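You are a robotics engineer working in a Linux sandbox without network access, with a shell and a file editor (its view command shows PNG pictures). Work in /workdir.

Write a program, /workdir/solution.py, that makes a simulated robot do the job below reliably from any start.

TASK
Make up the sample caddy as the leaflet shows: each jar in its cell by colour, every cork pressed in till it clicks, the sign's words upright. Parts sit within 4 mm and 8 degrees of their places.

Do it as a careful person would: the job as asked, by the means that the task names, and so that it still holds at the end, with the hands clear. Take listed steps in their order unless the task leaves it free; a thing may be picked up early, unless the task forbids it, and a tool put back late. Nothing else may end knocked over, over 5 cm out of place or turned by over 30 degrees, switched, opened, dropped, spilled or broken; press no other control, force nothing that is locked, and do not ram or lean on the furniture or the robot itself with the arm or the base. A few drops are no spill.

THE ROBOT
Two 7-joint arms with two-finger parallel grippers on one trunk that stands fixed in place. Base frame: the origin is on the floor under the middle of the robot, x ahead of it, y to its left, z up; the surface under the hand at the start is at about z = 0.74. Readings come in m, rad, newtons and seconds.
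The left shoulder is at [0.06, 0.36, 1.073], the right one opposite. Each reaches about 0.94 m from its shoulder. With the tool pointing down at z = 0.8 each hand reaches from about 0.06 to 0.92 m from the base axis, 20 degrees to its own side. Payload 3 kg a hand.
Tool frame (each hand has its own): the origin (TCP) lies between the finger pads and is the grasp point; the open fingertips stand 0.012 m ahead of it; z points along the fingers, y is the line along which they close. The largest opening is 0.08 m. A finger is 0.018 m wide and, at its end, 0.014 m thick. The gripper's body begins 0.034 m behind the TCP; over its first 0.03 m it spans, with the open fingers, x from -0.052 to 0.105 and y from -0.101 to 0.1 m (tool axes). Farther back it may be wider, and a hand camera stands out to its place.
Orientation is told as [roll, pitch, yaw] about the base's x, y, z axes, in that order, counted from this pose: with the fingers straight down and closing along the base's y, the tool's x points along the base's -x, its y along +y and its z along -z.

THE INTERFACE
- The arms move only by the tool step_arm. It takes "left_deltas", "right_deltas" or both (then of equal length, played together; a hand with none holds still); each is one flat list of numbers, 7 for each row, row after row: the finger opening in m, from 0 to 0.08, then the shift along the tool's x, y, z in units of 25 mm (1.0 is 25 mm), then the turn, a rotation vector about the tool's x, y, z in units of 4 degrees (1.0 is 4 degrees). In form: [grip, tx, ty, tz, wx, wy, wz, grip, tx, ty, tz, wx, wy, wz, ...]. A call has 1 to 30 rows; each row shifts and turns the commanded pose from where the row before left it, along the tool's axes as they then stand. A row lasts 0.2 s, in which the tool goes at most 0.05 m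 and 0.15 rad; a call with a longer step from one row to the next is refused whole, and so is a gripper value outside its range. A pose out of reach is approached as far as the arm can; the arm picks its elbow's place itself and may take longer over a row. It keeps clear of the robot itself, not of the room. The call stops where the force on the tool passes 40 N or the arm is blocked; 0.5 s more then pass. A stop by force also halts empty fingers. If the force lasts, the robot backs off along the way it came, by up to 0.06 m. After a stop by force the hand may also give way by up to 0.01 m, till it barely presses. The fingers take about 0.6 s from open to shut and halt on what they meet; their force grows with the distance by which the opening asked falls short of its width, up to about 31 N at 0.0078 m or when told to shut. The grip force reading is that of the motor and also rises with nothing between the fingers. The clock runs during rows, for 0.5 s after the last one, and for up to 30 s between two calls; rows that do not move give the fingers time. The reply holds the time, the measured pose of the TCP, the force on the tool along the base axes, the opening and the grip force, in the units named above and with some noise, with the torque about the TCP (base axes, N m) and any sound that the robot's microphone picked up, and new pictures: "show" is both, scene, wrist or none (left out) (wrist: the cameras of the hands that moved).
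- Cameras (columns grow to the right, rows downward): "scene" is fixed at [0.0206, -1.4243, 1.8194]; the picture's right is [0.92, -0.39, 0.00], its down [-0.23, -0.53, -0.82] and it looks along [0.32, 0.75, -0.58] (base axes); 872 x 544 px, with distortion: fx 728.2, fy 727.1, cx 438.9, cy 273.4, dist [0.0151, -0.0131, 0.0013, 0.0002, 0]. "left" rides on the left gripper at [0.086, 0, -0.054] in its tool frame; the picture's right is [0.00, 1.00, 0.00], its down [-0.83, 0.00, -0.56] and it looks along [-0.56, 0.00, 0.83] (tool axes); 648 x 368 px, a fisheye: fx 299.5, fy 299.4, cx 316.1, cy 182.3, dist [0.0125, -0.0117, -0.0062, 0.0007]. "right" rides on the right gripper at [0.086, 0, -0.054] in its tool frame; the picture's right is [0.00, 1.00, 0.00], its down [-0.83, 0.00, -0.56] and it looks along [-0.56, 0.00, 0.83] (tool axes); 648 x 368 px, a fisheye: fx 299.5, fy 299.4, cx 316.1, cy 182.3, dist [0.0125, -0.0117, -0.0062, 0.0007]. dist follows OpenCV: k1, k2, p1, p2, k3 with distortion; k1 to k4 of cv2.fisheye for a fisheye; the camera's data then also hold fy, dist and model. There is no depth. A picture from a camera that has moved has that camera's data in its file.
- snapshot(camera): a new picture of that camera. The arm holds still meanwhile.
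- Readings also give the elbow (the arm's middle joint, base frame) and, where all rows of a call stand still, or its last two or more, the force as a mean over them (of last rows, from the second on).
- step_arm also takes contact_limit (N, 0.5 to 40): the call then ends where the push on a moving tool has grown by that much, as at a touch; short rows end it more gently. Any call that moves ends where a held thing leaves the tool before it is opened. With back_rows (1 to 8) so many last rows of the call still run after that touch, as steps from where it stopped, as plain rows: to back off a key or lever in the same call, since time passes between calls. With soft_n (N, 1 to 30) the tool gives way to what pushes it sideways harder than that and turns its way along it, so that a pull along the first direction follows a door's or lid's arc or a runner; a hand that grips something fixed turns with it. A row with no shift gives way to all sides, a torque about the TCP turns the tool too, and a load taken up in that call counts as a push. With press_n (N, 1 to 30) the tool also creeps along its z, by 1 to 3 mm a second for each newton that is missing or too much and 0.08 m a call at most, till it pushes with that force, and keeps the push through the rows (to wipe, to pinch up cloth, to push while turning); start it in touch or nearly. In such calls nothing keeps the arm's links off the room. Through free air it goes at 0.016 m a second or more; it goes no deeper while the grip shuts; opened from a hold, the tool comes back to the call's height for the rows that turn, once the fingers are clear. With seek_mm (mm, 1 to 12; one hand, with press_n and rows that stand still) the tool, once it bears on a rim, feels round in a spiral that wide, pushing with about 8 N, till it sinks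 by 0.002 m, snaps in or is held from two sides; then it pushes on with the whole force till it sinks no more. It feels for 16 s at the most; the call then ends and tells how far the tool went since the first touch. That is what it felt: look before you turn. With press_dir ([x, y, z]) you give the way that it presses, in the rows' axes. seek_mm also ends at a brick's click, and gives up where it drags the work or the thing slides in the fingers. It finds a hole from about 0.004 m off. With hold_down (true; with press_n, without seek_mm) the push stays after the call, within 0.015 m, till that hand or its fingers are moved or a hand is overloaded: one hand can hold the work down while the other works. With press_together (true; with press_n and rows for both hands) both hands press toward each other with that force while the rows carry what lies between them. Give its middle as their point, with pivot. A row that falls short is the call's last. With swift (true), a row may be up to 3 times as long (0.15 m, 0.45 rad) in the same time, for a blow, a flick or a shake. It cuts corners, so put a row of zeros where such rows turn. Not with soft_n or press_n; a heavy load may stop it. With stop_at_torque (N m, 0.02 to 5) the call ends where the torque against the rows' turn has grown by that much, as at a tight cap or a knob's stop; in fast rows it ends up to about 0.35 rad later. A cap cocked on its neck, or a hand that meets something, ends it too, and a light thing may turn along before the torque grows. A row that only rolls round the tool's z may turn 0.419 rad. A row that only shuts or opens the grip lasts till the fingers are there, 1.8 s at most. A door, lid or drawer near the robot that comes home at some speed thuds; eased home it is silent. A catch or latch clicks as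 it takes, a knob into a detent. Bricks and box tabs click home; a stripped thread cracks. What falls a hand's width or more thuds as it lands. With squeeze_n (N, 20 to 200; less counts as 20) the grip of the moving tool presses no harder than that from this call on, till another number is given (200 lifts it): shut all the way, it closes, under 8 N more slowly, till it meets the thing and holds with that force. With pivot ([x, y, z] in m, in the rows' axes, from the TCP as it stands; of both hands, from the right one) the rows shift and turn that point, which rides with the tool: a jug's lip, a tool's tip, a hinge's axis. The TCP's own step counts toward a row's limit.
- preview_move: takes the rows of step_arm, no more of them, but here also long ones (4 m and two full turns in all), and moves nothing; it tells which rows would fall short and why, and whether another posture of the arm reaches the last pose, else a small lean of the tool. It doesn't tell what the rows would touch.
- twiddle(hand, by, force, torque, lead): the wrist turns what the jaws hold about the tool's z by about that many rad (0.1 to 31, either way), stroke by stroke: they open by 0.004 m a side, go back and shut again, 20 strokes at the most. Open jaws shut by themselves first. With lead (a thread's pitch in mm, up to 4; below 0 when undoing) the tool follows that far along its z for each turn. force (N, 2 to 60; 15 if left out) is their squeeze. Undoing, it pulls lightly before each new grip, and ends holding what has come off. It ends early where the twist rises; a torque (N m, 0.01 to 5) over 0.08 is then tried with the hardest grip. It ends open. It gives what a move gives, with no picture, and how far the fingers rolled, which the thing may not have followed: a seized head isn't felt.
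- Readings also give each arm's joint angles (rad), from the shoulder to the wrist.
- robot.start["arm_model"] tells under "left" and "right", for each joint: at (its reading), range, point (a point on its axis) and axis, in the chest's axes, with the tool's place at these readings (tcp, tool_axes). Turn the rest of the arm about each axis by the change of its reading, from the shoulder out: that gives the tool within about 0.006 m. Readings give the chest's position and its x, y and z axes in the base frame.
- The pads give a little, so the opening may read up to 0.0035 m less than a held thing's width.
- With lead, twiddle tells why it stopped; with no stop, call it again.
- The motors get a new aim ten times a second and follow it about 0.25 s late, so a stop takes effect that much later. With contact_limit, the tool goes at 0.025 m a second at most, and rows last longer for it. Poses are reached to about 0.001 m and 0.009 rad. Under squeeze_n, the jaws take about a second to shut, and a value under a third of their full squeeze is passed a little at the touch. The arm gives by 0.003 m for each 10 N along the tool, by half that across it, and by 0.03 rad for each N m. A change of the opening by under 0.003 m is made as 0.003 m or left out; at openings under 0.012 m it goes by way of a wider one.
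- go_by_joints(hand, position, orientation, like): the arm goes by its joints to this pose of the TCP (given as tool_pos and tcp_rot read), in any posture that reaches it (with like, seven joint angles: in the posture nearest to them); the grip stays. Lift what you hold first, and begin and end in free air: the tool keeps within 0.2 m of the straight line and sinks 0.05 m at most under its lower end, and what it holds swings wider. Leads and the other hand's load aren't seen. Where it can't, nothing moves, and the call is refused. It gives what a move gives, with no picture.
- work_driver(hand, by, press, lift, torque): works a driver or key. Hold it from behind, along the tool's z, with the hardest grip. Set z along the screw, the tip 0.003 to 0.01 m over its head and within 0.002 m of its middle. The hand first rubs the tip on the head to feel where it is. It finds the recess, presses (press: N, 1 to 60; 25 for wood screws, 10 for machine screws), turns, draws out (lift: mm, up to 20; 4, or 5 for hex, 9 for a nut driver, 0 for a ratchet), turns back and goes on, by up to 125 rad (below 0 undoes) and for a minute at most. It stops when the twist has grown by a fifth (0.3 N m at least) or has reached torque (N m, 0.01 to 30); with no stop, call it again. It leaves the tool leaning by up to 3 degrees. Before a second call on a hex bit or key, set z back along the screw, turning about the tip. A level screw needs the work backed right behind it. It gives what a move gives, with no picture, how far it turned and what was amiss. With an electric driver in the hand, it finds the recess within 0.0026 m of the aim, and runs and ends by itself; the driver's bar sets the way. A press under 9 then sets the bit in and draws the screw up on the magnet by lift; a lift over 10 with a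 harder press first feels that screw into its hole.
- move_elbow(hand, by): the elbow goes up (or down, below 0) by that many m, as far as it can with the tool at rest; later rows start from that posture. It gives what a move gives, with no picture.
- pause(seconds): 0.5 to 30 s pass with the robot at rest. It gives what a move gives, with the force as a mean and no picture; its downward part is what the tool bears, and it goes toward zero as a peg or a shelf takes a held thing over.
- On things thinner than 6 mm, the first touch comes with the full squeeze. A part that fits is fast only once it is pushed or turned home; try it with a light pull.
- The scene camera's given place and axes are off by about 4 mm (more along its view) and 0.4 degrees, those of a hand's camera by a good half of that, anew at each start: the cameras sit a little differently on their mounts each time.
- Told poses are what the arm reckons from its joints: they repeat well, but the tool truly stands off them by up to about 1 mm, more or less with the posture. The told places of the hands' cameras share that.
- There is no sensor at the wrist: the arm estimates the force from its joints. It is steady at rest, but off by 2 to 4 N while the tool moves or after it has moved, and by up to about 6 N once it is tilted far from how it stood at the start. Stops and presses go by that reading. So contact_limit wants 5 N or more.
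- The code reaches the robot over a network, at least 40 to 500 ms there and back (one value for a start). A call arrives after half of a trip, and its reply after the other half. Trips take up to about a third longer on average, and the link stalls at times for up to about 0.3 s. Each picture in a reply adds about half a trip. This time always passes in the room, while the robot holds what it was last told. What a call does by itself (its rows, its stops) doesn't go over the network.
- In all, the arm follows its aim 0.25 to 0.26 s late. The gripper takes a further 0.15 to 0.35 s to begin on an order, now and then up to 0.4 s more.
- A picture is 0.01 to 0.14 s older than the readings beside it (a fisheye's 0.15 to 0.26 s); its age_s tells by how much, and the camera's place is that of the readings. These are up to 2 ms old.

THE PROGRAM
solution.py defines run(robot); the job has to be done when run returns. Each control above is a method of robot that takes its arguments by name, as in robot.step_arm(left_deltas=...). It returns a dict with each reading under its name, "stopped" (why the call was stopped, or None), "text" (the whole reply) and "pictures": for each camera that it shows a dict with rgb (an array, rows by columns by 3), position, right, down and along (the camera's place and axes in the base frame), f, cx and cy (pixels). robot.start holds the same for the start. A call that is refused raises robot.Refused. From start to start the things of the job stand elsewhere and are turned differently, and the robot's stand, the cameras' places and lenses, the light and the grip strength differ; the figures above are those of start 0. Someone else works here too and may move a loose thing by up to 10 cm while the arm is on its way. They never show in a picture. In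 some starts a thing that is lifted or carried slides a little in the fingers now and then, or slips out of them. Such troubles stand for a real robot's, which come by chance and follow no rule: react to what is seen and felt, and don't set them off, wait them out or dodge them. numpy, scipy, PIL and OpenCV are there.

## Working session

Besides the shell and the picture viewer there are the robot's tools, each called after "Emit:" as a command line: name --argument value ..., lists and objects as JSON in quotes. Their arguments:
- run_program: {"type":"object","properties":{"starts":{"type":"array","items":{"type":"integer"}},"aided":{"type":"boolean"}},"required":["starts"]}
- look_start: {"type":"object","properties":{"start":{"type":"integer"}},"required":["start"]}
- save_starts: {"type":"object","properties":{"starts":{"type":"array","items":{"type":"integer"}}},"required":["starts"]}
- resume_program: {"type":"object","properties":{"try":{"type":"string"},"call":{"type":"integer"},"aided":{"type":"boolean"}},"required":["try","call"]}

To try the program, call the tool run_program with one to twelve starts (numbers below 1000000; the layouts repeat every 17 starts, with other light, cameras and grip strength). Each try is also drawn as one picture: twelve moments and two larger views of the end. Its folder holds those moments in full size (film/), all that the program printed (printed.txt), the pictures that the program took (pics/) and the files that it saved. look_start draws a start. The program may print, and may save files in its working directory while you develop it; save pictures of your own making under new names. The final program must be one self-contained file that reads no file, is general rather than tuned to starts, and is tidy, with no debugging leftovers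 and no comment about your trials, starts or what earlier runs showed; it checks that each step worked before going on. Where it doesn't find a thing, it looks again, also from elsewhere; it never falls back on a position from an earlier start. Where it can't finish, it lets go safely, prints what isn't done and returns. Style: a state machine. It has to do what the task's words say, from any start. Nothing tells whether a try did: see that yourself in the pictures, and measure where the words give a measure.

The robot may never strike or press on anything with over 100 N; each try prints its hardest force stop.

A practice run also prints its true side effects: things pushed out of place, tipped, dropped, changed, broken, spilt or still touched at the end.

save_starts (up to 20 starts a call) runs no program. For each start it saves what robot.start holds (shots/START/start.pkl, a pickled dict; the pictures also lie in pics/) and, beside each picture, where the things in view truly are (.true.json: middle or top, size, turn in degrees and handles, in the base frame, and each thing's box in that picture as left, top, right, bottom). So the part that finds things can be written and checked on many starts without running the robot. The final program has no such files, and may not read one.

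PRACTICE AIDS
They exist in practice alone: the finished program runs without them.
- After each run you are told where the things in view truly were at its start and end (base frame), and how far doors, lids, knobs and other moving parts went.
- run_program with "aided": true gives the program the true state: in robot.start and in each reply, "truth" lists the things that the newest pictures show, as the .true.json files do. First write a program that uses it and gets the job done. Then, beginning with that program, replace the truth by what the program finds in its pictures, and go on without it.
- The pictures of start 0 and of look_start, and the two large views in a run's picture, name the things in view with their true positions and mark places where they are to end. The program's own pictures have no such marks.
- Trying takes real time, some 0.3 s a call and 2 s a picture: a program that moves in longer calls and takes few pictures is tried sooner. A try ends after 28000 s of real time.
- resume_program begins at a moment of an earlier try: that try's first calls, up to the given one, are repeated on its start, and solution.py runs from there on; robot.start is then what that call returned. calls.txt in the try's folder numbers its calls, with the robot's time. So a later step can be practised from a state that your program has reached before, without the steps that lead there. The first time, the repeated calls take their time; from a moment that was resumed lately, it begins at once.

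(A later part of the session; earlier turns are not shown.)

```bash
cd /workdir && cat src/d_vision.py src/e_find.py
```

```text
# ------------------------------------------------------------------ seeing

def sample(image, pixels, method=cv2.INTER_LINEAR):
    """An image's values at pixels given as an array of rows by columns by two."""
    return cv2.remap(image, np.ascontiguousarray(pixels, np.float32), None, method)


class View:
    """One picture of a hand camera. `blockers` are the (shape, pose) pairs of the hands and their loads."""

    def __init__(self, picture, mount, blockers):
        self.rgb = np.asarray(picture["rgb"])
        axes = Rotation.from_matrix(np.array([picture[k] for k in ("right", "down", "along")]).T)
        self.told = frame(picture["position"], axes.as_matrix())
        self.camera = self.told @ mount
        self.focal = np.array([picture["f"], picture["fy"]])
        self.middle = np.array([picture["cx"], picture["cy"]])
        self.distortion = picture["dist"]
        self.blockers = blockers

    @property
    def eye(self):
        return origin(self.camera)

    def project(self, points):
        local = (points - self.eye) @ self.camera[:3, :3]
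        out = np.hypot(local[..., 0], local[..., 1]) + 1e-12
        off_axis = np.minimum(np.arctan2(out, local[..., 2]), 1.3)
        bent = off_axis * np.polyval([*self.distortion[::-1], 1], off_axis ** 2)
        return local[..., :2] * (bent / out)[..., None] * self.focal + self.middle

    def linearised(self, points):
        """The pixels of points, and how they move with a shift (point, base axis, pixel axis)."""
        pixels = self.project(points[:, None] + np.vstack([np.zeros(3), 1e-4 * np.eye(3)]))
        return pixels[:, 0], (pixels[:, 1:] - pixels[:, :1]) / 1e-4

    def shows(self, points, others=(), own=None):
        """Which points lie in the lens's circle with no hand or other thing before them."""
        half = np.array(self.rgb.shape[1::-1]) / 2
        off = self.project(points) - half
        shown = (abs(off) < half - 4).all(1) & (np.linalg.norm(off, axis=1) < 0.93 * half[0])
        blockers = [(shape, pose) for shape, pose in self.blockers if shape is not own]
        for things, margin in ((blockers, 0.002), (others, 0.0)):
            for shape, pose in things:
                if shown.any():
                    back = inverse(pose)
                    shown[shown] = ~shape.hides(apply(back, points[shown]), apply(back, self.eye), margin)
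        return shown

    def edges_of(self, shape, pose, others=()):
        """The shape's visible edge points, with pixels, pixel shifts and normals in the picture."""
        points, directions = shape.outline(apply(inverse(pose), self.eye))
        points, directions = apply(pose, points), directions @ pose[:3, :3].T
        shown = self.shows(points, others, shape)
        pixels, shifts = self.linearised(points[shown])
        along = unit(np.einsum("pa,pab->pb", directions[shown], shifts))
        return points[shown], pixels, shifts, np.c_[-along[:, 1], along[:, 0]]

    def smooth(self):
        return cv2.GaussianBlur(self.rgb.astype(np.float32), (0, 0), 0.7)

    def edge_field(self):
        """Cosine and sine of twice the gradient's direction, fading where the picture is flat."""
        light = np.log(self.smooth + 25)
        dx, dy = (cv2.Sobel(light, -1, *order, scale=1 / 8) for order in ((1, 0), (0, 1)))
        tensor = np.dstack([(dx * dx).sum(2), (dy * dy).sum(2), (dx * dy).sum(2)])
        xx, yy, xy = cv2.split(cv2.GaussianBlur(tensor, (0, 0), 0.7))
        return np.dstack([xx - yy, 2 * xy]) / (xx + yy + 0.018 ** 2)[..., None]

    def has_colour(self, points, colour):
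        middle, width, saturation, value = COLOURS[colour]
        found = sample(self.smooth, self.project(points)) / 255
        h, s, v = cv2.split(cv2.cvtColor(found, cv2.COLOR_RGB2HSV))
        return ((abs(wrapped(h - middle)) <= width) & (s >= saturation[0]) & (s <= saturation[1])
                & (v >= value[0]) & (v <= value[1]))

    def edge_strength(self, points):
        strength = cv2.GaussianBlur(np.linalg.norm(self.edge_field, axis=2), (0, 0), 2)
        return sample(strength, self.project(points))

    def nearest_edges(self, pixels, normals, reach):
        """How far along its normal the picture's edge lies from each pixel, and its contrast."""
        steps = np.arange(-reach - 1.5, reach + 1.6, 0.25)
        profile = sample(self.smooth, pixels[:, None] + normals[:, None] * steps[:, None], cv2.INTER_CUBIC)
        contrast = np.linalg.norm(profile[:, 6:] - profile[:, :-6], axis=2)
        before, here, after = contrast[:, :-2], contrast[:, 1:-1], contrast[:, 2:]
        steps = steps[4:-4]
        merit = np.sqrt(here) * np.exp(-0.5 * (steps / reach) ** 2) * (here >= before) * (here > after)
        pick = np.arange(len(pixels)), merit.argmax(1)
        bend = np.minimum(before[pick] - 2 * here[pick] + after[pick], -1e-6)
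        return steps[pick[1]] + 0.125 * (before[pick] - after[pick]) / bend, here[pick] * (merit[pick] > 0)


def match(shape, pose, views, offsets=np.zeros((1, 3)), others=()):
    """How well the pictures show the shape's edges, from 0 to 1, for each offset of the pose."""
    total, count = np.zeros(len(offsets)), 0
    for view in views:
        _, pixels, shifts, normals = view.edges_of(shape, pose, others)
        if len(pixels):
            spots = pixels + (offsets @ shifts.transpose(1, 0, 2).reshape(3, -1)).reshape(len(offsets), -1, 2)
            wanted = np.c_[normals[:, 0] ** 2 - normals[:, 1] ** 2, 2 * normals.prod(1)]
            total += sample(view.edge_field, spots).reshape(len(offsets), -1) @ wanted.ravel()
            count += len(pixels)
    return total / (count + 10)


def search(shape, poses, views, offsets, others=()):
    """The best (match, pose) among the poses, each tried at all the offsets."""
    best = -1.0, poses[0]
    for pose in poses:
        scores = match(shape, pose, views, offsets, others)
        if scores.max() > best[0]:
            best = scores.max(), moved(pose, offsets[scores.argmax()])
    return best


def edge_equations(shape, pose, view, others, reach):
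    """Points, pixel misses and the misses' gradients, weighted against stray edges."""
    points, pixels, shifts, normals = view.edges_of(shape, pose, others)
    if not len(points):
        return points, np.zeros(0), points
    miss, contrast = view.nearest_edges(pixels, normals, reach)
    weight = np.clip(contrast / 25 - 0.15, 0, 1) / np.sqrt(1 + (miss / (0.3 * reach)) ** 2) / reach
    return points, miss * weight, np.einsum("pab,pb->pa", shifts, normals) * weight[:, None]


def turned(shape, pose, axis, degrees):
    middle = frame(apply(pose, shape.centre))
    return middle @ turn(axis, degrees) @ inverse(middle) @ pose


def twisted(pose, about, twist):
    """The pose after a shift and a turn that are given in the frame `about`."""
    return about @ frame(twist[:3], rotation(twist[3:])) @ inverse(about) @ pose


def twist_rows(points, gradients, about):
    axes = about[:3, :3]
    return np.hstack([gradients @ axes, np.cross(points - origin(about), gradients) @ axes])


def fit(shape, pose, views, freedom, axes=np.eye(3), others=(), reaches=(4, 3, 2, 2, 1.5, 1.5)):
    """Lays the shape's edges on those of the pictures.

    `freedom` tells how far the shape may shift along and turn about `axes`.
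    """
    spread = np.r_[freedom[:3], np.radians(freedom[3:])]
    start, gone = pose, np.zeros(6)
    about = frame(apply(pose, shape.centre), axes)
    for reach in reaches:
        points, misses, gradients = (np.concatenate(part) for part in zip(
            *(edge_equations(shape, pose, view, others, reach) for view in views)))
        rows = twist_rows(points, gradients, about) * spread
        gone += np.linalg.solve(rows.T @ rows + np.eye(6), rows.T @ misses - gone)
        pose = twisted(start, about, gone * spread)
    return pose


def fit_mount(shape, pose, views):
    """How a camera sits off its told place, from its pictures of one shape that lies flat."""
    spread = np.r_[0.004, 0.004, 0, 0, 0, 0.05, [0.003] * 3, [0.005] * 3]
    start, about, gone = pose, frame(origin(pose)), np.zeros(12)
    for view in views:
        view.camera = view.told
    poses = [turned(shape, pose, Z, degrees) for degrees in (-1, 0, 1)]
    offsets = [origin(search(shape, poses, [view], grid([0.009] * 3, 0.001))[1]) - origin(pose) for view in views]
    rows = np.vstack([np.c_[X, Y, -view.told[:3, :3]] for view in views])
    shifts = [0, 1, 6, 7, 8]
    gone[shifts] = np.linalg.lstsq(rows, np.concatenate(offsets), rcond=None)[0] / spread[shifts]
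    for reach in (6, 4, 3, 2, 2, 1.5, 1.5, 1.5):
        pose = twisted(start, about, (gone * spread)[:6])
        mount = twisted(np.eye(4), np.eye(4), (gone * spread)[6:])
        rows, misses = [], []
        for view in views:
            view.camera = view.told @ mount
            points, miss, gradients = edge_equations(shape, pose, view, (), reach)
            rows.append(np.hstack([twist_rows(points, gradients, about),
                                   -twist_rows(points, gradients, view.camera)]) * spread)
            misses.append(miss)
        rows = np.vstack(rows)
        gone += np.linalg.solve(rows.T @ rows + np.eye(12), rows.T @ np.concatenate(misses) - gone)
    return mount, pose


def ground_map(views, measure, height, area):
    """Spots 5 mm apart over an area (x0, x1, y0, y1), and a measure's mean over the pictures."""
    xs, ys = np.arange(*area[:2], 0.005), np.arange(*area[2:], 0.005)
    spots = np.stack(np.meshgrid(xs, ys, [height], indexing="ij"), -1)[:, :, 0]
    votes, weights = np.zeros(spots.shape[:2]), np.zeros(spots.shape[:2])
    for view in views:
        steepness = unit(view.eye - spots)[..., 2]
        weight = steepness ** 4 * (steepness > 0.55)
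        weight[weight > 0] *= view.shows(spots[weight > 0])
        votes += weight * measure(view, spots)
        weights += weight
    return spots, votes / (weights + 0.01)


def colour_map(views, colour, height, area):
    return ground_map(views, lambda view, spots: view.has_colour(spots, colour), height, area)


def peaks(spots, share, size, count, least):
    """The spots about which a patch of that size is richest, the best first."""
    share = cv2.GaussianBlur(share, (0, 0), size / 0.015)
    found = []
    while len(found) < count and share.max() > least:
        found.append(spots.reshape(-1, 3)[share.argmax()])
        share[np.linalg.norm(spots - found[-1], axis=2) < size] = 0
    return found


def best_views(views, point, count=3):
    """The pictures that show a point from nearest by."""
    around = point + grid((0.02, 0.02, 0), 0.02)
    merit = [view.shows(around).mean() / np.linalg.norm(view.eye - point) ** 2 for view in views]
    return [views[i] for i in np.argsort(merit)[::-1][:count] if merit[i] >= 0.3 * max(merit)]


# ------------------------------------------------------------------ finding things

FLAT = np.array([0.004, 0.004, 0, 0, 0, 3])
TUMBLED = np.array([0.004, 0.004, 0.003, 8, 8, 8])


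def best(findings):
    """The best of some (match, pose) pairs."""
    return max(findings, key=lambda each: each[0], default=(0.0, None))


def centred(shape, pose, spot):
    """The pose, shifted level so that the shape's middle comes over the spot."""
    return moved(pose, (spot - apply(pose, shape.centre)) * (1, 1, 0))


def settle(shape, pose, views, reach, turns=(0,), others=(), freedom=FLAT):
    """Looks for a shape that rests near a pose; gives (match, pose)."""
    poses = [turned(shape, pose, Z, degrees) for degrees in turns]
    offsets = grid((reach, reach, 0), np.clip(reach / 8, 0.001, 0.003))
    pose = fit(shape, search(shape, poses, views, offsets, others)[1], views, freedom, others=others)
    return match(shape, pose, views, others=others)[0], pose


def scan(shape, pose, views):
    """Looks for a flat-lying shape that has been pushed away from a pose."""
    offsets = grid((0.03, 0.03, 0), 0.003)
    rough = best(search(shape, [moved(turned(shape, pose, Z, degrees), tile) for degrees in range(-30, 31, 5)],
                        views, offsets) for tile in grid((0.12, 0.12, 0), 0.06) if np.linalg.norm(tile) < 0.15)
    return settle(shape, rough[1], views, 0.004, (-2, 0, 2))


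def find_caddy(views, area):
    """The caddy is looked for about dark patches amid wood, which could be its floor."""
    spots, dark = colour_map(views, "dark", TABLE + CADDY_FLOOR, area)
    wood = cv2.GaussianBlur(colour_map(views, "wood", TABLE + CADDY_TOP, area)[1], (0, 0), 8)
    bare = colour_map(views, "table", TABLE + CADDY_FLOOR, area)[1]
    found = (0.0, None)
    for spot in peaks(spots, dark * wood * (1 - 0.7 * bare), 0.06, 6, 0.005):
        near = best_views(views, spot)
        poses = [shift(*spot[:2], TABLE) @ turn(Z, yaw) @ shift(*np.negative(CAVITY_MIDDLE), 0)
                 for yaw in range(0, 360, 5)]
        rough = search(CADDY, poses, near, grid((0.036, 0.036, 0), 0.003))[1]
        found = best([found, settle(CADDY, rough, near, 0.004, (-2, 0, 2))])
        if found[0] > 0.6:
            break
    return found


def find_boards(views, area):
    """The rack and the jars' board, each as (match, pose), from the large tan patches."""
    boards = []
    for spot in peaks(*colour_map(views, "tan", BOARD, area), 0.25, 2, 0.3):
        near = best_views(views, spot)
        facing = centred(JAR_BOARD, shift(*spot) @ turn(Z, -90), spot)
        score, pose = settle(JAR_BOARD, facing, near, 0.054, range(-30, 31, 3))
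        boards.append((settle(RACK, pose, near, 0.006, (-1, 0, 1)), (score, pose)))
    boards.sort(key=lambda each: each[1][0] - each[0][0])
    return best(rack for rack, _ in boards[:1]), best(board for _, board in boards[1:])


def find_table(views):
    """The part of the table that the job is on, as (x0, x1, y0, y1)."""
    spots, bare = colour_map(views, "table", TABLE, (0.30, 0.80, -0.75, 0.85))
    ys = spots[0, bare.mean(0) > 0.3, 1]
    return (0.30, 0.97, ys[0], ys[-1]) if len(ys) > 100 else None


def find_room(views, area, behind):
    """What the hands must keep off: the table, what stands at its ends, and the leaflet.

    The leaflet is the white band that leans back on its easel beyond x = behind.
    """
    right, left = area[2:]
    room = [(Blocks([box((0.2, 1.3), (right, left), (0.6, TABLE)),
                     box((-0.6, 1.3), (left, left + 0.3), (0, 1.8)),
                     box((0.2, 1.3), (right - 0.5, right), (0.6, 0.86))]), np.eye(4))]
    spots, white = colour_map(views, "white", TABLE + 0.015, (behind, behind + 0.06, right + 0.1, left - 0.1))
    band = (white > 0.5).sum(0) >= 2
    if band.sum() > 20:
        end = spots[0, band, 1].max()
        foot = np.median(spots[(white > 0.5).argmax(0)[band], 0, 0])
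        sheet = Blocks([box((0, 0.25), (end - 0.43, end), (0, 0.42))])
        room.append((sheet, shift(foot, 0, TABLE) @ turn(Y, 28)))
    return room


def resting_poses(shape, tilts, ground=TABLE):
    """The ways in which a round thing may rest."""
    poses = []
    for tilt in tilts:
        for yaw in range(0, 360, 360 if tilt % 180 == 0 else 45 if tilt < 45 else 20):
            pose = turn(Z, yaw) @ turn(Y, tilt)
            poses.append(moved(pose, Z * (ground - apply(pose, shape.skin)[:, 2].min())))
    return poses


def find_round(shape, spot, views, reach, others=(), ground=TABLE):
    """Looks for a jar or a cork about a spot, on the ground or a board's thickness above, however it rests."""
    offsets = grid((reach, reach, 0), 0.002)
    offsets = np.vstack([offsets + Z * lift for lift in (0, 0.004, 0.008)])
    found = []
    for tilt in TILTS[shape]:
        poses = [centred(shape, pose, spot) for pose in resting_poses(shape, [tilt], ground)]
        pose = fit(shape, search(shape, poses, views, offsets, others)[1], views, TUMBLED, others=others)
        found.append((match(shape, pose, views, others=others)[0], pose))
    return best(found)


def find_jar(colour, views, area, others=()):
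    """A jar is looked for about the patches of its colour."""
    found = (0.0, None)
    for spot in peaks(*colour_map(views, colour, TABLE + 0.035, area), 0.05, 6, 0.12):
        near = best_views(views, spot)
        score, pose = find_round(JAR, spot, near, 0.016, others)
        if colour_share(JAR, pose, near, colour) > 0.3:
            found = best([found, (score, pose)])
        if found[0] > 0.55:
            break
    return found


def colour_share(shape, pose, views, colour):
    """How much of a round thing's core has the colour in the pictures."""
    core = apply(pose, shape.centre + grid([shape.width / 4] * 3, shape.width / 8))
    seen = np.concatenate([view.has_colour(core[None], colour)[0, view.shows(core)] for view in views])
    return seen.sum() / (len(seen) + 1)


def find_corks(views, area, others=()):
    """Corks are looked for wherever the pictures are tan and not plain; the best come first."""
    height = TABLE + 0.017
    spots, tan = colour_map(views, "tan", height, area)
    busy = ground_map(views, View.edge_strength, height, area)[1]
    likely = (cv2.blur(tan, (3, 3)) > 0.5) & (cv2.blur(busy, (7, 7)) > 0.12)
    for shape, pose in others:
        likely[likely] = shape.distance(apply(inverse(pose), spots[likely] + 0.002 * Z)) > 0.008
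    offsets = np.vstack([grid((0.02, 0.02, 0), 0.0025) + Z * lift for lift in (0, 0.008)])
    poses = resting_poses(CORK, [0]) + resting_poses(CORK, [90])[::2]
    rough = []
    for row, column in np.unique(np.argwhere(likely) // 8, axis=0):
        spot = spots[0, 0] + np.array([8 * row + 3.5, 8 * column + 3.5, 0]) * 0.005
        rough.append(search(CORK, [centred(CORK, pose, spot) for pose in poses], best_views(views, spot), offsets, others))
    corks = []
    for score, pose in distinct(rough)[:12]:
        spot = apply(pose, CORK.centre)
        near = best_views(views, spot)
        score, pose = find_round(CORK, spot, near, 0.008, others)
        if colour_share(CORK, pose, near, "tan") > 0.5 and gap((CORK, pose), others) > -0.005:
            corks.append((score, pose))
    return distinct(corks)


def distinct(corks):
    """Of (match, pose) pairs that overlap only the best is kept."""
    kept = []
    for score, pose in sorted(corks, key=lambda each: -each[0]):
        if all(np.linalg.norm(apply(pose, CORK.centre) - apply(other, CORK.centre)) > 0.028 for _, other in kept):
            kept.append((score, pose))
    return kept
```

```bash
cd /workdir && cat src/f_arm.py src/g_plan.py src/h_scene.py
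```

```text
# ------------------------------------------------------------------ the robot

class Trouble(Exception):
    """A step did not work out."""


class Thing:
    """Something on the table; `sure` is false while it has to be looked for."""

    def __init__(self, name, shape, pose=None):
        self.name, self.shape, self.pose = name, shape, pose
        self.sure = pose is not None

    @property
    def body(self):
        return self.shape, self.pose

    @property
    def centre(self):
        return apply(self.pose, self.shape.centre)

    def seen_at(self, pose):
        self.pose, self.sure = pose, True

    def missed(self, why):
        self.sure = False
        return Trouble(f"the {self.name} {why}")


class Chain:
    """An arm's joints, as the robot describes them. The third joint's angle is called the swivel."""

    # Balls that cover the forearm: how far each lies from the elbow toward the wrist, and their radii.
    SHARES, RADII = np.array([0, 0.5, 1]), np.array([0.13, 0.105, 0.09])

    def __init__(self, model, chest):
        self.points, self.axes = apply(chest, model["point"]), unit(model["axis"]) @ chest[:3, :3].T
        self.rest, (self.low, self.high) = np.array(model["at"]), np.transpose(model["range"])
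        self.tool = chest @ frame(model["tcp"], np.transpose(model["tool_axes"]))

    def forward(self, joints):
        """The tool's pose, and a point and a direction for each joint's axis."""
        pose, points, axes = np.eye(4), [], []
        for point, axis, change in zip(self.points, self.axes, joints - self.rest):
            points.append(apply(pose, point))
            axes.append(pose[:3, :3] @ axis)
            swing = rotation(axis * change)
            pose = pose @ frame(point - swing @ point, swing)
        return pose @ self.tool, np.array(points), np.array(axes)

    def solve(self, target, joints, swivel=None, rounds=8):
        """The joints that reach a pose by the least change, with a given swivel if any."""
        for _ in range(rounds):
            pose, points, axes = self.forward(joints)
            miss = np.r_[origin(target) - origin(pose), rotation_vector(target[:3, :3] @ pose[:3, :3].T)]
            slopes = np.hstack([np.cross(axes, origin(pose) - points), axes]).T
            if swivel is not None:
                slopes, miss = np.vstack([slopes, np.eye(7)[2]]), np.r_[miss, swivel - joints[2]]
            if abs(miss).max() < 0.001:
                break
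            change = slopes.T @ np.linalg.solve(slopes @ slopes.T + 1e-4 * np.eye(len(miss)), miss)
            joints = joints + change / max(1, abs(change).max() / 0.4)
        return joints

    def track(self, way, joints, swivel=None):
        return [joints := self.solve(pose, joints, swivel, 3) for pose in way]

    def strain(self, way, postures, obstacles):
        """Zero while the arm gets to each pose with its forearm free and its joints at ease; 1 is too much."""
        poses, points, _ = map(np.array, zip(*map(self.forward, postures)))
        postures = np.array(postures)
        balls = (points[:, 3:4] + self.SHARES[:, None] * (points[:, 4:5] - points[:, 3:4])).reshape(-1, 3)
        overlap = max((self.RADII - shape.distance(apply(inverse(pose), balls)).reshape(-1, 3)).max()
                      for shape, pose in obstacles)
        spare = np.minimum(postures - self.low, self.high - postures).min()
        miss = np.linalg.norm(poses[:, :3, 3] - np.array(way)[:, :3, 3], axis=1).max()
        return (max(0, overlap / 0.02) + np.clip(1 - spare / 0.15, 0, 3) / 3 + max(0, miss / 0.015 - 0.2)
                + np.clip(abs(postures[:, 2]).max() - 0.7, 0, 0.5))


class Rig:
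    """Both arms, the robot's latest reply, and whether a click has been heard."""

    def __init__(self, robot):
        self.robot, self.reply = robot, robot.start
        self.left, self.right = Arm(self, "left"), Arm(self, "right")
        self.arms = (self.left, self.right)
        self.clicked = False

    def other(self, arm):
        return self.left if arm is self.right else self.right

    def call(self, control, ways, **options):
        """Makes one call that takes arms along their ways, and takes note of what came of it."""
        try:
            self.reply = control(**options)
        except self.robot.Refused as refusal:
            raise Trouble(str(refusal)) from refusal
        self.clicked |= any(sound in self.reply["text"].partition("heard:")[2] for sound in ("snap", "click"))
        for arm, way in ways.items():
            arm.follow(way, pressing="press_n" in options)
        for arm in self.arms:
            arm.check_load()

    def play(self, ways, look=False, **options):
        """Takes arms through their lists of poses, a row for each; gives the new views, if any."""
        count = max(map(len, ways.values())) + look
        ways = {arm: way + way[-1:] * (count - len(way)) for arm, way in ways.items()}
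        for first in range(0, count, 30):
            parts = {arm: way[first:first + 30] for arm, way in ways.items()}
            rows = {f"{arm.side}_deltas": arm.rows(part) for arm, part in parts.items()}
            if look and first + 30 >= count:
                options["show"] = "wrist"
            self.call(self.robot.step_arm, parts, **rows, **options)
            if self.reply["stopped"]:
                break
        return [self.view(arm) for arm in ways if "show" in options]

    def view(self, arm):
        loads = [each.load.body for each in self.arms if each.load]
        return View(self.reply["pictures"][arm.side], arm.mount, [each.hand for each in self.arms] + loads)

    def travel(self, routes, look=False, step=0.04):
        """Moves arms through free air, each by way of its own list of poses."""
        views = self.play({arm: arm.way([arm.aim] + route, step) for arm, route in routes.items()}, look)
        if self.reply["stopped"]:
            raise Trouble(self.reply["stopped"])
        for arm, route in routes.items():
            if np.linalg.norm(origin(arm.pose) - origin(route[-1])) > 0.025:
                raise Trouble(f"the {arm.side} hand fell short of its aim")
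        return views


class Arm:
    """One arm: its readings, the pose it was last told (`aim`), and what it holds.

    `hold` is the load's pose in the tool frame.
    """

    def __init__(self, rig, side):
        self.rig, self.side = rig, side
        self.outward = 1 if side == "left" else -1
        chest = frame(rig.reply["chest position"], np.transpose(rig.reply["chest axes"]))
        self.chain = Chain(rig.reply["arm_model"][side], chest)
        self.shoulder = self.chain.points[0]
        self.aim, self.opening = self.pose, 0.08
        self.mount = np.eye(4)
        self.load, self.hold, self.held_width = None, None, None
        self.first_view = View(rig.reply["pictures"][side], self.mount, [])
        self.camera_in_tool = inverse(self.pose) @ self.first_view.told

    @property
    def pose(self):
        axes = Rotation.from_euler("xyz", self.rig.reply[f"{self.side}_tcp_rot"]).as_matrix()
        return frame(self.rig.reply[f"{self.side}_tool_pos"], axes) @ turn(Y, 180)

    @property
    def joints(self):
        return np.array(self.rig.reply[f"{self.side}_joint angles"])

    @property
    def width(self):
        return self.rig.reply[f"{self.side}_gripper_width"]

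    @property
    def hand(self):
        return hand_shape(round(1000 * self.width)), self.pose

    def bodies(self, pose, opening=None):
        """The hand and its load as they would be with the tool at a pose."""
        hand = hand_shape(round(1000 * (self.width if opening is None else opening))), pose
        return [hand] + ([(self.load.shape, pose @ self.hold)] if self.load else [])

    def imagined_view(self, pose, blockers):
        view = copy.copy(self.first_view)
        view.camera, view.blockers = pose @ self.camera_in_tool, self.bodies(pose) + blockers
        return view

    # ---- reach

    def attitude(self, pose):
        """The tool's swing from straight down and its yaw (rad), the yaw as the wrist can turn to it."""
        swing = unit(np.cross(-Z, pose[:3, 2])) * math.radians(angle(-Z, pose[:3, 2]))
        yaw = heading(-rotation(swing).T @ pose[:3, 0])
        middle = self.middle_yaw(pose)
        return np.r_[swing[:2], math.radians(middle + wrapped(yaw - middle))]

    def middle_yaw(self, pose):
        return heading(origin(pose) - 0.2 * pose[:3, 2] - self.shoulder) - 45 * self.outward

    def stretch(self, pose):
        """How far the wrist is from the shoulder; the straight arm spans 0.72 m."""
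        along = pose[:3, 2]
        flange = origin(pose) - 0.207 * along - self.shoulder
        return np.linalg.norm(flange - 0.088 * unit(flange - along * (flange @ along)))

    def wrist_turn(self, pose):
        return abs(math.degrees(self.attitude(pose)[2]) - self.middle_yaw(pose))

    def reaches(self, *poses):
        """A quick test of reach; `fits` is the thorough one."""
        return all(0.26 < self.stretch(pose) < 0.708 and self.wrist_turn(pose) < 148 for pose in poses)

    def fits(self, pose, obstacles):
        way = self.way([self.chain.tool, pose], 0.1, 0.3)
        postures = (self.chain.track(way + [pose], self.chain.rest, swivel)[-1:] for swivel in (0, 0.6, -0.6))
        return any(self.chain.strain([pose], posture, obstacles) < 0.05 for posture in postures)

    def strain(self, route, obstacles, swivel=None):
        """The strain along a route, if the arm takes the given swivel at its first pose."""
        way = self.way(route)
        joints = self.chain.solve(route[0], self.chain.solve(route[0], self.joints), swivel)
        return self.chain.strain(way, self.chain.track(way, joints), obstacles)

    def effort(self, pose):
        return np.linalg.norm(self.attitude(pose) - self.attitude(self.aim))

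    # ---- moves

    def way(self, route, step=0.04, swing=0.125):
        """A pose for each row, straight from the first pose of the route through the others."""
        poses = []
        for start, end in zip(route, route[1:]):
            before, after = (np.r_[origin(pose), self.attitude(pose)] for pose in (start, end))
            change = after - before
            count = math.ceil(max(np.linalg.norm(change[:3]) / step, np.linalg.norm(change[3:]) / swing, 0.1))
            for x, y, z, swing_x, swing_y, yaw in np.linspace(before, after, count + 1)[1:]:
                poses.append(frame((x, y, z), rotation((swing_x, swing_y, 0)) @ rotation(Z * yaw)) @ turn(Y, 180))
        return poses

    def rows(self, way):
        steps = [inverse(before) @ after for before, after in zip([self.aim] + way, way)]
        return [float(value) for step in steps for value in
                (self.opening, *origin(step) / 0.025, *np.degrees(rotation_vector(step[:3, :3])) / 4)]

    def follow(self, way, pressing):
        """Brings the aim up to date after a call. A press shifts it unseen, which shows in the next free move."""
        reply, pose = self.rig.reply, self.pose
        if "commanded pose is now the measured" in reply["text"]:
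            self.aim = pose
        elif reply["stopped"]:
            spots = [placed(end, origin(start) + share * (origin(end) - origin(start)))
                     for start, end in zip([self.aim] + way, way) for share in np.linspace(0, 1, 21)]
            self.aim = min(spots, key=lambda spot: np.linalg.norm(origin(spot) - origin(pose))
                           + 0.1 * np.linalg.norm(spot[:3, :3] - pose[:3, :3]))
        else:
            self.aim = way[-1]
        if not pressing and np.linalg.norm(reply[f"{self.side}_ft_force"]) < 6:
            if np.linalg.norm(origin(pose) - origin(self.aim)) > 0.0018:
                self.aim = placed(self.aim, origin(pose))
            if np.linalg.norm(rotation_vector(pose[:3, :3].T @ self.aim[:3, :3])) > 0.012:
                self.aim = placed(pose, origin(self.aim))

    def go(self, *route, look=False, step=0.04):
        return self.rig.travel({self: list(route)}, look, step)

    def creep(self, target, limit=9, step=0.01):
        """Goes slowly to a pose and tells whether it got there without a touch."""
        self.rig.play({self: self.way([self.aim, target], step)}, contact_limit=limit)
        return not self.rig.reply["stopped"]

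    def steer(self, target):
        """Moves by the measured miss, which is finer than aiming at the target itself."""
        swing = target[:3, :3] @ self.pose[:3, :3].T
        if np.linalg.norm(rotation_vector(swing)) < 0.004:
            swing = np.eye(3)
        self.go(frame(origin(self.aim) + origin(target) - origin(self.pose), swing @ self.aim[:3, :3]))

    def press(self, force, rows=2, **options):
        """Presses straight down."""
        down = [float(value) for value in self.aim[:3, :3].T @ -Z]
        self.rig.play({self: [self.aim] * rows}, press_n=force, press_dir=down, **options)

    def swivel_to(self, swivel):
        """Swings the elbow round, in steps so small that the tool stays where it is."""
        aim, start = self.aim, self.joints[2]
        orientation = Rotation.from_matrix((aim @ turn(Y, 180))[:3, :3]).as_euler("xyz")
        for value in np.linspace(start, swivel, math.ceil(abs(swivel - start) / 0.45) + 1)[1:]:
            like = self.chain.solve(aim, self.joints, value)
            self.rig.call(self.rig.robot.go_by_joints, {self: [aim]}, hand=self.side, position=origin(aim).tolist(),
                          orientation=orientation.tolist(), like=like.tolist())

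    # ---- the fingers

    def jaws(self, opening):
        self.opening = opening
        self.rig.play({self: [self.aim]})

    def take(self, thing, hold):
        self.load, self.hold, self.held_width = thing, hold, self.width
        thing.seen_at(self.pose @ hold)

    def check_load(self):
        if self.load:
            self.load.pose = self.pose @ self.hold
            if self.width < 0.4 * self.held_width:
                lost, self.load = self.load, None
                raise lost.missed("has slipped out of the fingers")

    def release(self, opening):
        self.load = None
        self.jaws(opening)


# ------------------------------------------------------------------ planning

# The ways to sweep the table: the near and the far x, the height, the yaw and the lean.
SWEEPS = ((0.48, 0.70, 1.0, 0, 12), (0.44, 0.66, 1.03, 0, 25), (0.52, 0.72, 1.0, 35, 12), (0.52, 0.72, 1.0, -35, 12))
SWIVELS = (0, 0.3, -0.3, 0.6, -0.6)


def face_grip(point, flip, tilt=0):
    """A tool pose in a thing's frame that closes along its y; tilt above 0 lifts the camera."""
    return frame(point) @ turn(Z, flip) @ turn(Y, 180 + tilt)


def sign_grip(outward):
    """Each hand takes its own end of the sign's top edge and leans away from the other."""
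    return face_grip((-0.03 * outward, 0, SIGN.height - 0.008), 90 - 90 * outward, -30)


def spun_like(pose, model):
    """A round thing's pose, turned about its own axis so that it lies as much like the model as it can."""
    return placed(swing_between(model[:3, 2], pose[:3, 2]) @ model, origin(pose))


def backed(pose, distance=0.06):
    return pose @ shift(0, 0, -distance)


def looking_at(point, yaw, distance, steep=27):
    """A tool pose whose camera has the point in its free middle, `steep` degrees off the vertical."""
    pose = tool_pose(point, yaw, steep - 27, yaw)
    return pose @ turn(Y, -27) @ shift(0, 0, -distance) @ turn(Y, 27) @ shift(-0.086, 0, 0.054)


def lowest(bodies):
    return min(apply(pose, shape.skin)[:, 2].min() for shape, pose in bodies)


def centred_hold(shape, hold):
    """Where a thing comes to lie once the pads have closed on it from both sides."""
    grip_point = apply(inverse(hold), np.zeros(3))
    if shape not in (JAR, CORK):
        anchor, now = grip_point * (1, 0, 1), hold[:3, 1]
        wanted = Y * np.sign(now[1])
    elif abs(hold[1, 2]) > 0.7:
        anchor, now = shape.centre, hold[:3, 2]
        wanted = Y * np.sign(now[1])
    else:
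        anchor, now = grip_point * Z, hold[:3, 2]
        wanted = now * (1, 0, 1)
    about = frame(apply(hold, anchor))
    hold = about @ swing_between(now, wanted) @ inverse(about) @ hold
    return moved(hold, -Y * apply(hold, anchor)[1])


def round_grips(shape, pose):
    """Tool poses, in its own frame, that take a jar or a cork; the plainest first."""
    lean, top_side = angle(pose[:3, 2], Z), heading(pose[2, :3])
    if lean < 40:
        return [face_grip((0, 0, shape.height - 0.0015 - 0.00006 * abs(tilt)), spin, tilt)
                for tilt in (0, 10, -10, 20, -20, 30, 40, 50) for spin in range(0, 360, 15)]
    if lean > 140:
        return [face_grip(shape.centre, spin, 180 + tilt) for tilt in (45, 35, 20) for spin in range(0, 360, 15)]
    waist, depths = ((0, 0, 0.030), (0.002, -0.002)) if shape is JAR else ((0, 0, 0.016), (0.002, -0.002, -0.005))
    grips = [turn(Z, top_side + roll) @ face_grip(waist, 0, 90 - slant) @ turn(Z, flip) @ shift(0, 0, depth)
             for slant in (45, 35, 25, 10, 0, -15, -30, -45) for roll in (0, 15, -15, 30, -30)
             for flip in (0, 180) for depth in depths]
    return grips + [turn(Z, top_side + roll) @ face_grip(shape.centre, 0, 90) @ turn(Z, flip) @ shift(0, 0, depth)
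                    for roll in (0, 15, -15, 30, -30, 42, -42, 54, -54) for flip in (90, -90) for depth in (0, -0.004)]


def opening_for(shape, grip):
    """How wide the fingers go round a jar or a cork, which they take across or by its ends."""
    return 0.016 + (shape.height if abs(grip[2, 1]) > 0.7 else shape.width)


def free_spots(views, area, half_sizes, wanted):
    """Spots of bare table with that much room about them, the nearest to the wanted one first."""
    spots, bare = colour_map(views, "table", TABLE + 0.008, area)
    window = np.ones([2 * round(size / 0.005) + 1 for size in half_sizes], np.uint8)
    solid = cv2.medianBlur((bare > 0.5).astype(np.uint8), 3)
    free = spots[cv2.erode(solid, window, borderValue=0) > 0] * (1, 1, 0) + TABLE * Z
    return free[np.argsort(np.linalg.norm(free[:, :2] - wanted, axis=1))]


# ------------------------------------------------------------------ what stands where

class Stage(enum.Enum):
    LOOSE = enum.auto()
    PUT_IN = enum.auto()
    PRESSED = enum.auto()
    DONE = enum.auto()


class Part(Thing):
    """A thing that goes into the caddy: its seat there, and how far above it it first meets a rim."""

    def __init__(self, name, shape, seat, entry, colour=None, in_rack=None):
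        super().__init__(name, shape)
        self.seat, self.entry, self.colour, self.in_rack = seat, entry, colour, in_rack
        self.stage = Stage.LOOSE
        self.searches = self.insertions = self.presses = 0


def cell(colour):
    column, row = CELLS[colour]
    x, y = CAVITY_MIDDLE
    return shift(x + (1 - column) * CELL_PITCH, y + (0.5 - row) * CELL_PITCH, CADDY_FLOOR)


class Scene:
    """What is known of the table, and the looks that keep it true."""

    def __init__(self):
        self.caddy, self.rack = Thing("caddy", CADDY), Thing("rack", RACK)
        middle = shift(*CAVITY_MIDDLE, CADDY_FLOOR)
        self.dividers = [Part("long divider", LONG_DIVIDER, middle, 0.030, in_rack=shift(0, -0.045, 0))]
        for name, side, y in (("first", -1, -0.135), ("second", 1, -0.09)):
            seat = middle @ shift(side * CELL_PITCH / 2, 0, 0) @ turn(Z, -90)
            self.dividers.append(Part(f"{name} short divider", SHORT_DIVIDER, seat, 0.030, in_rack=shift(0, y, 0)))
        self.jars = {colour: Part(f"{colour} jar", JAR, cell(colour), 0.040, colour) for colour in CELLS}
        self.corks = [Part(f"cork of the {colour} jar", CORK, cell(colour) @ ON_JAR, 0.009, colour) for colour in CELLS]
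        self.spoon = Part("spoon", SPOON, shift(*SPOON_HOLE, CADDY_FLOOR), 0.030, in_rack=shift(0.15, -0.05, 0))
        self.sign = Part("sign", SIGN, shift(*SLOT_MIDDLE, CADDY_FLOOR), 0.030, in_rack=np.eye(4))
        self.parts = [*self.dividers, *self.jars.values(), *self.corks, self.spoon, self.sign]
        self.loose_corks, self.room, self.boards = [], [], []
        self.area, self.overview = None, []
        self.empty_spots = []

    def bodies(self, *leaving_out):
        """All things of known place, as (shape, pose) pairs."""
        things = [self.caddy, self.rack, *self.parts, *self.loose_corks]
        return [thing.body for thing in things if thing.sure and thing not in leaving_out]

    def near(self, thing, *leaving_out):
        """The bodies that could hide a thing."""
        return [(shape, pose) for shape, pose in self.bodies(thing, *leaving_out)
                if shape.distance(apply(inverse(pose), thing.centre[None]))[0] < thing.shape.radius + 0.06]

    def ground_under(self, spot, margin):
        """The heights at which something may stand at a spot."""
        inside = -min(JAR_BOARD.distance(apply(inverse(pose), [(*spot[:2], TABLE + 0.004)]))[0]
                      for pose in self.boards + [self.rack.pose])
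        return [BOARD] if inside > 0.0039 else [TABLE, BOARD] if inside > -margin else [TABLE]

    def set_caddy(self, pose):
        for part in self.parts:
            if part.stage is not Stage.LOOSE:
                part.pose = pose @ inverse(self.caddy.pose) @ part.pose
        self.caddy.seen_at(pose)

    def set_rack(self, pose):
        self.rack.seen_at(pose)
        for part in self.parts:
            if part.in_rack is not None:
                part.seen_at(pose @ part.in_rack)

    def see_caddy(self, views):
        score, pose = settle(CADDY, self.caddy.pose, views, 0.008, (-2, 0, 2), self.near(self.caddy))
        if score < 0.45:
            raise self.caddy.missed("is not where it was")
        self.set_caddy(pose)

    def see_rack(self, views):
        score, pose = settle(RACK, self.rack.pose, views, 0.012, (-3, 0, 3), self.near(self.rack))
        if score < 0.4:
            raise self.rack.missed("is not where it was")
        self.set_rack(pose)

    def see_jar(self, jar, views):
        score, pose = find_jar(jar.colour, views, self.area)
        if score > 0.5:
            jar.seen_at(pose)

    def see_corks(self, views):
        """Adds the corks that the pictures show to the loose ones; one is doubted where a hand has found none."""
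        def doubted(score, pose):
            return score - 0.08 * sum(np.linalg.norm(apply(pose, CORK.centre) - spot) < 0.02 for spot in self.empty_spots)

        found = distinct((doubted(*cork), cork[1]) for cork in find_corks(views, self.area, self.bodies() + self.room[1:]))
        self.loose_corks += [Thing("cork", CORK, pose) for score, pose in found if score > 0.48]

    def see_round(self, thing, views):
        """Measures a loose jar or cork; tells whether it stands plainly upright."""
        shape, others = thing.shape, self.near(thing)
        ground = lowest([thing.body]) - 0.004
        score, pose = find_round(shape, thing.centre, views, 0.012, others, ground if ground > BOARD else TABLE)
        if score < 0.53 or colour_share(shape, pose, views, thing.colour if shape is JAR else "tan") < 0.3:
            self.empty_spots.append(thing.centre)
            raise thing.missed("is not where it was")
        centre = apply(pose, shape.centre)
        standing = best(settle(shape, shift(*centre[:2], height), views, 0.006, others=others)
                        for height in self.ground_under(centre, 0.008))
        upright = angle(pose[:3, 2], Z) < 12 and standing[0] > score - 0.06
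        thing.seen_at(standing[1] if upright else pose)
        return upright

    def see_load(self, arm, views):
        """Measures how the load sits in the fingers, in which it can slide and swing."""
        shape, tool, others = arm.load.shape, arm.pose, self.near(arm.load)

        def refined(poses, reach, freedom):
            pose = search(shape, poses, views, grid(reach, 0.001) @ tool[:3, :3].T, others)[1]
            pose = fit(shape, pose, views, np.array(freedom), tool[:3, :3], others)
            return match(shape, pose, views, others=others)[0], pose

        score, pose = refined([tool @ arm.hold], (0.003, 0.002, 0), (0.002, 0.001, 0.0007, 0.3, 0.7, 0.3))
        lateral = shift(0, (inverse(tool) @ pose - arm.hold)[1, 3], 0)
        slid = refined([tool @ lateral @ turn(Y, swing) @ arm.hold for swing in sorted(range(-20, 21, 2), key=abs)],
                       (0.010, 0, 0.012), (0.002, 0.001, 0.002, 0.3, 2, 0.3))
        if slid[0] > score + 0.08:
            score, pose = slid
        if score < 0.3:
            raise Trouble(f"the {arm.load.name} is not seen in the hand")
        arm.take(arm.load, inverse(tool) @ pose)
```

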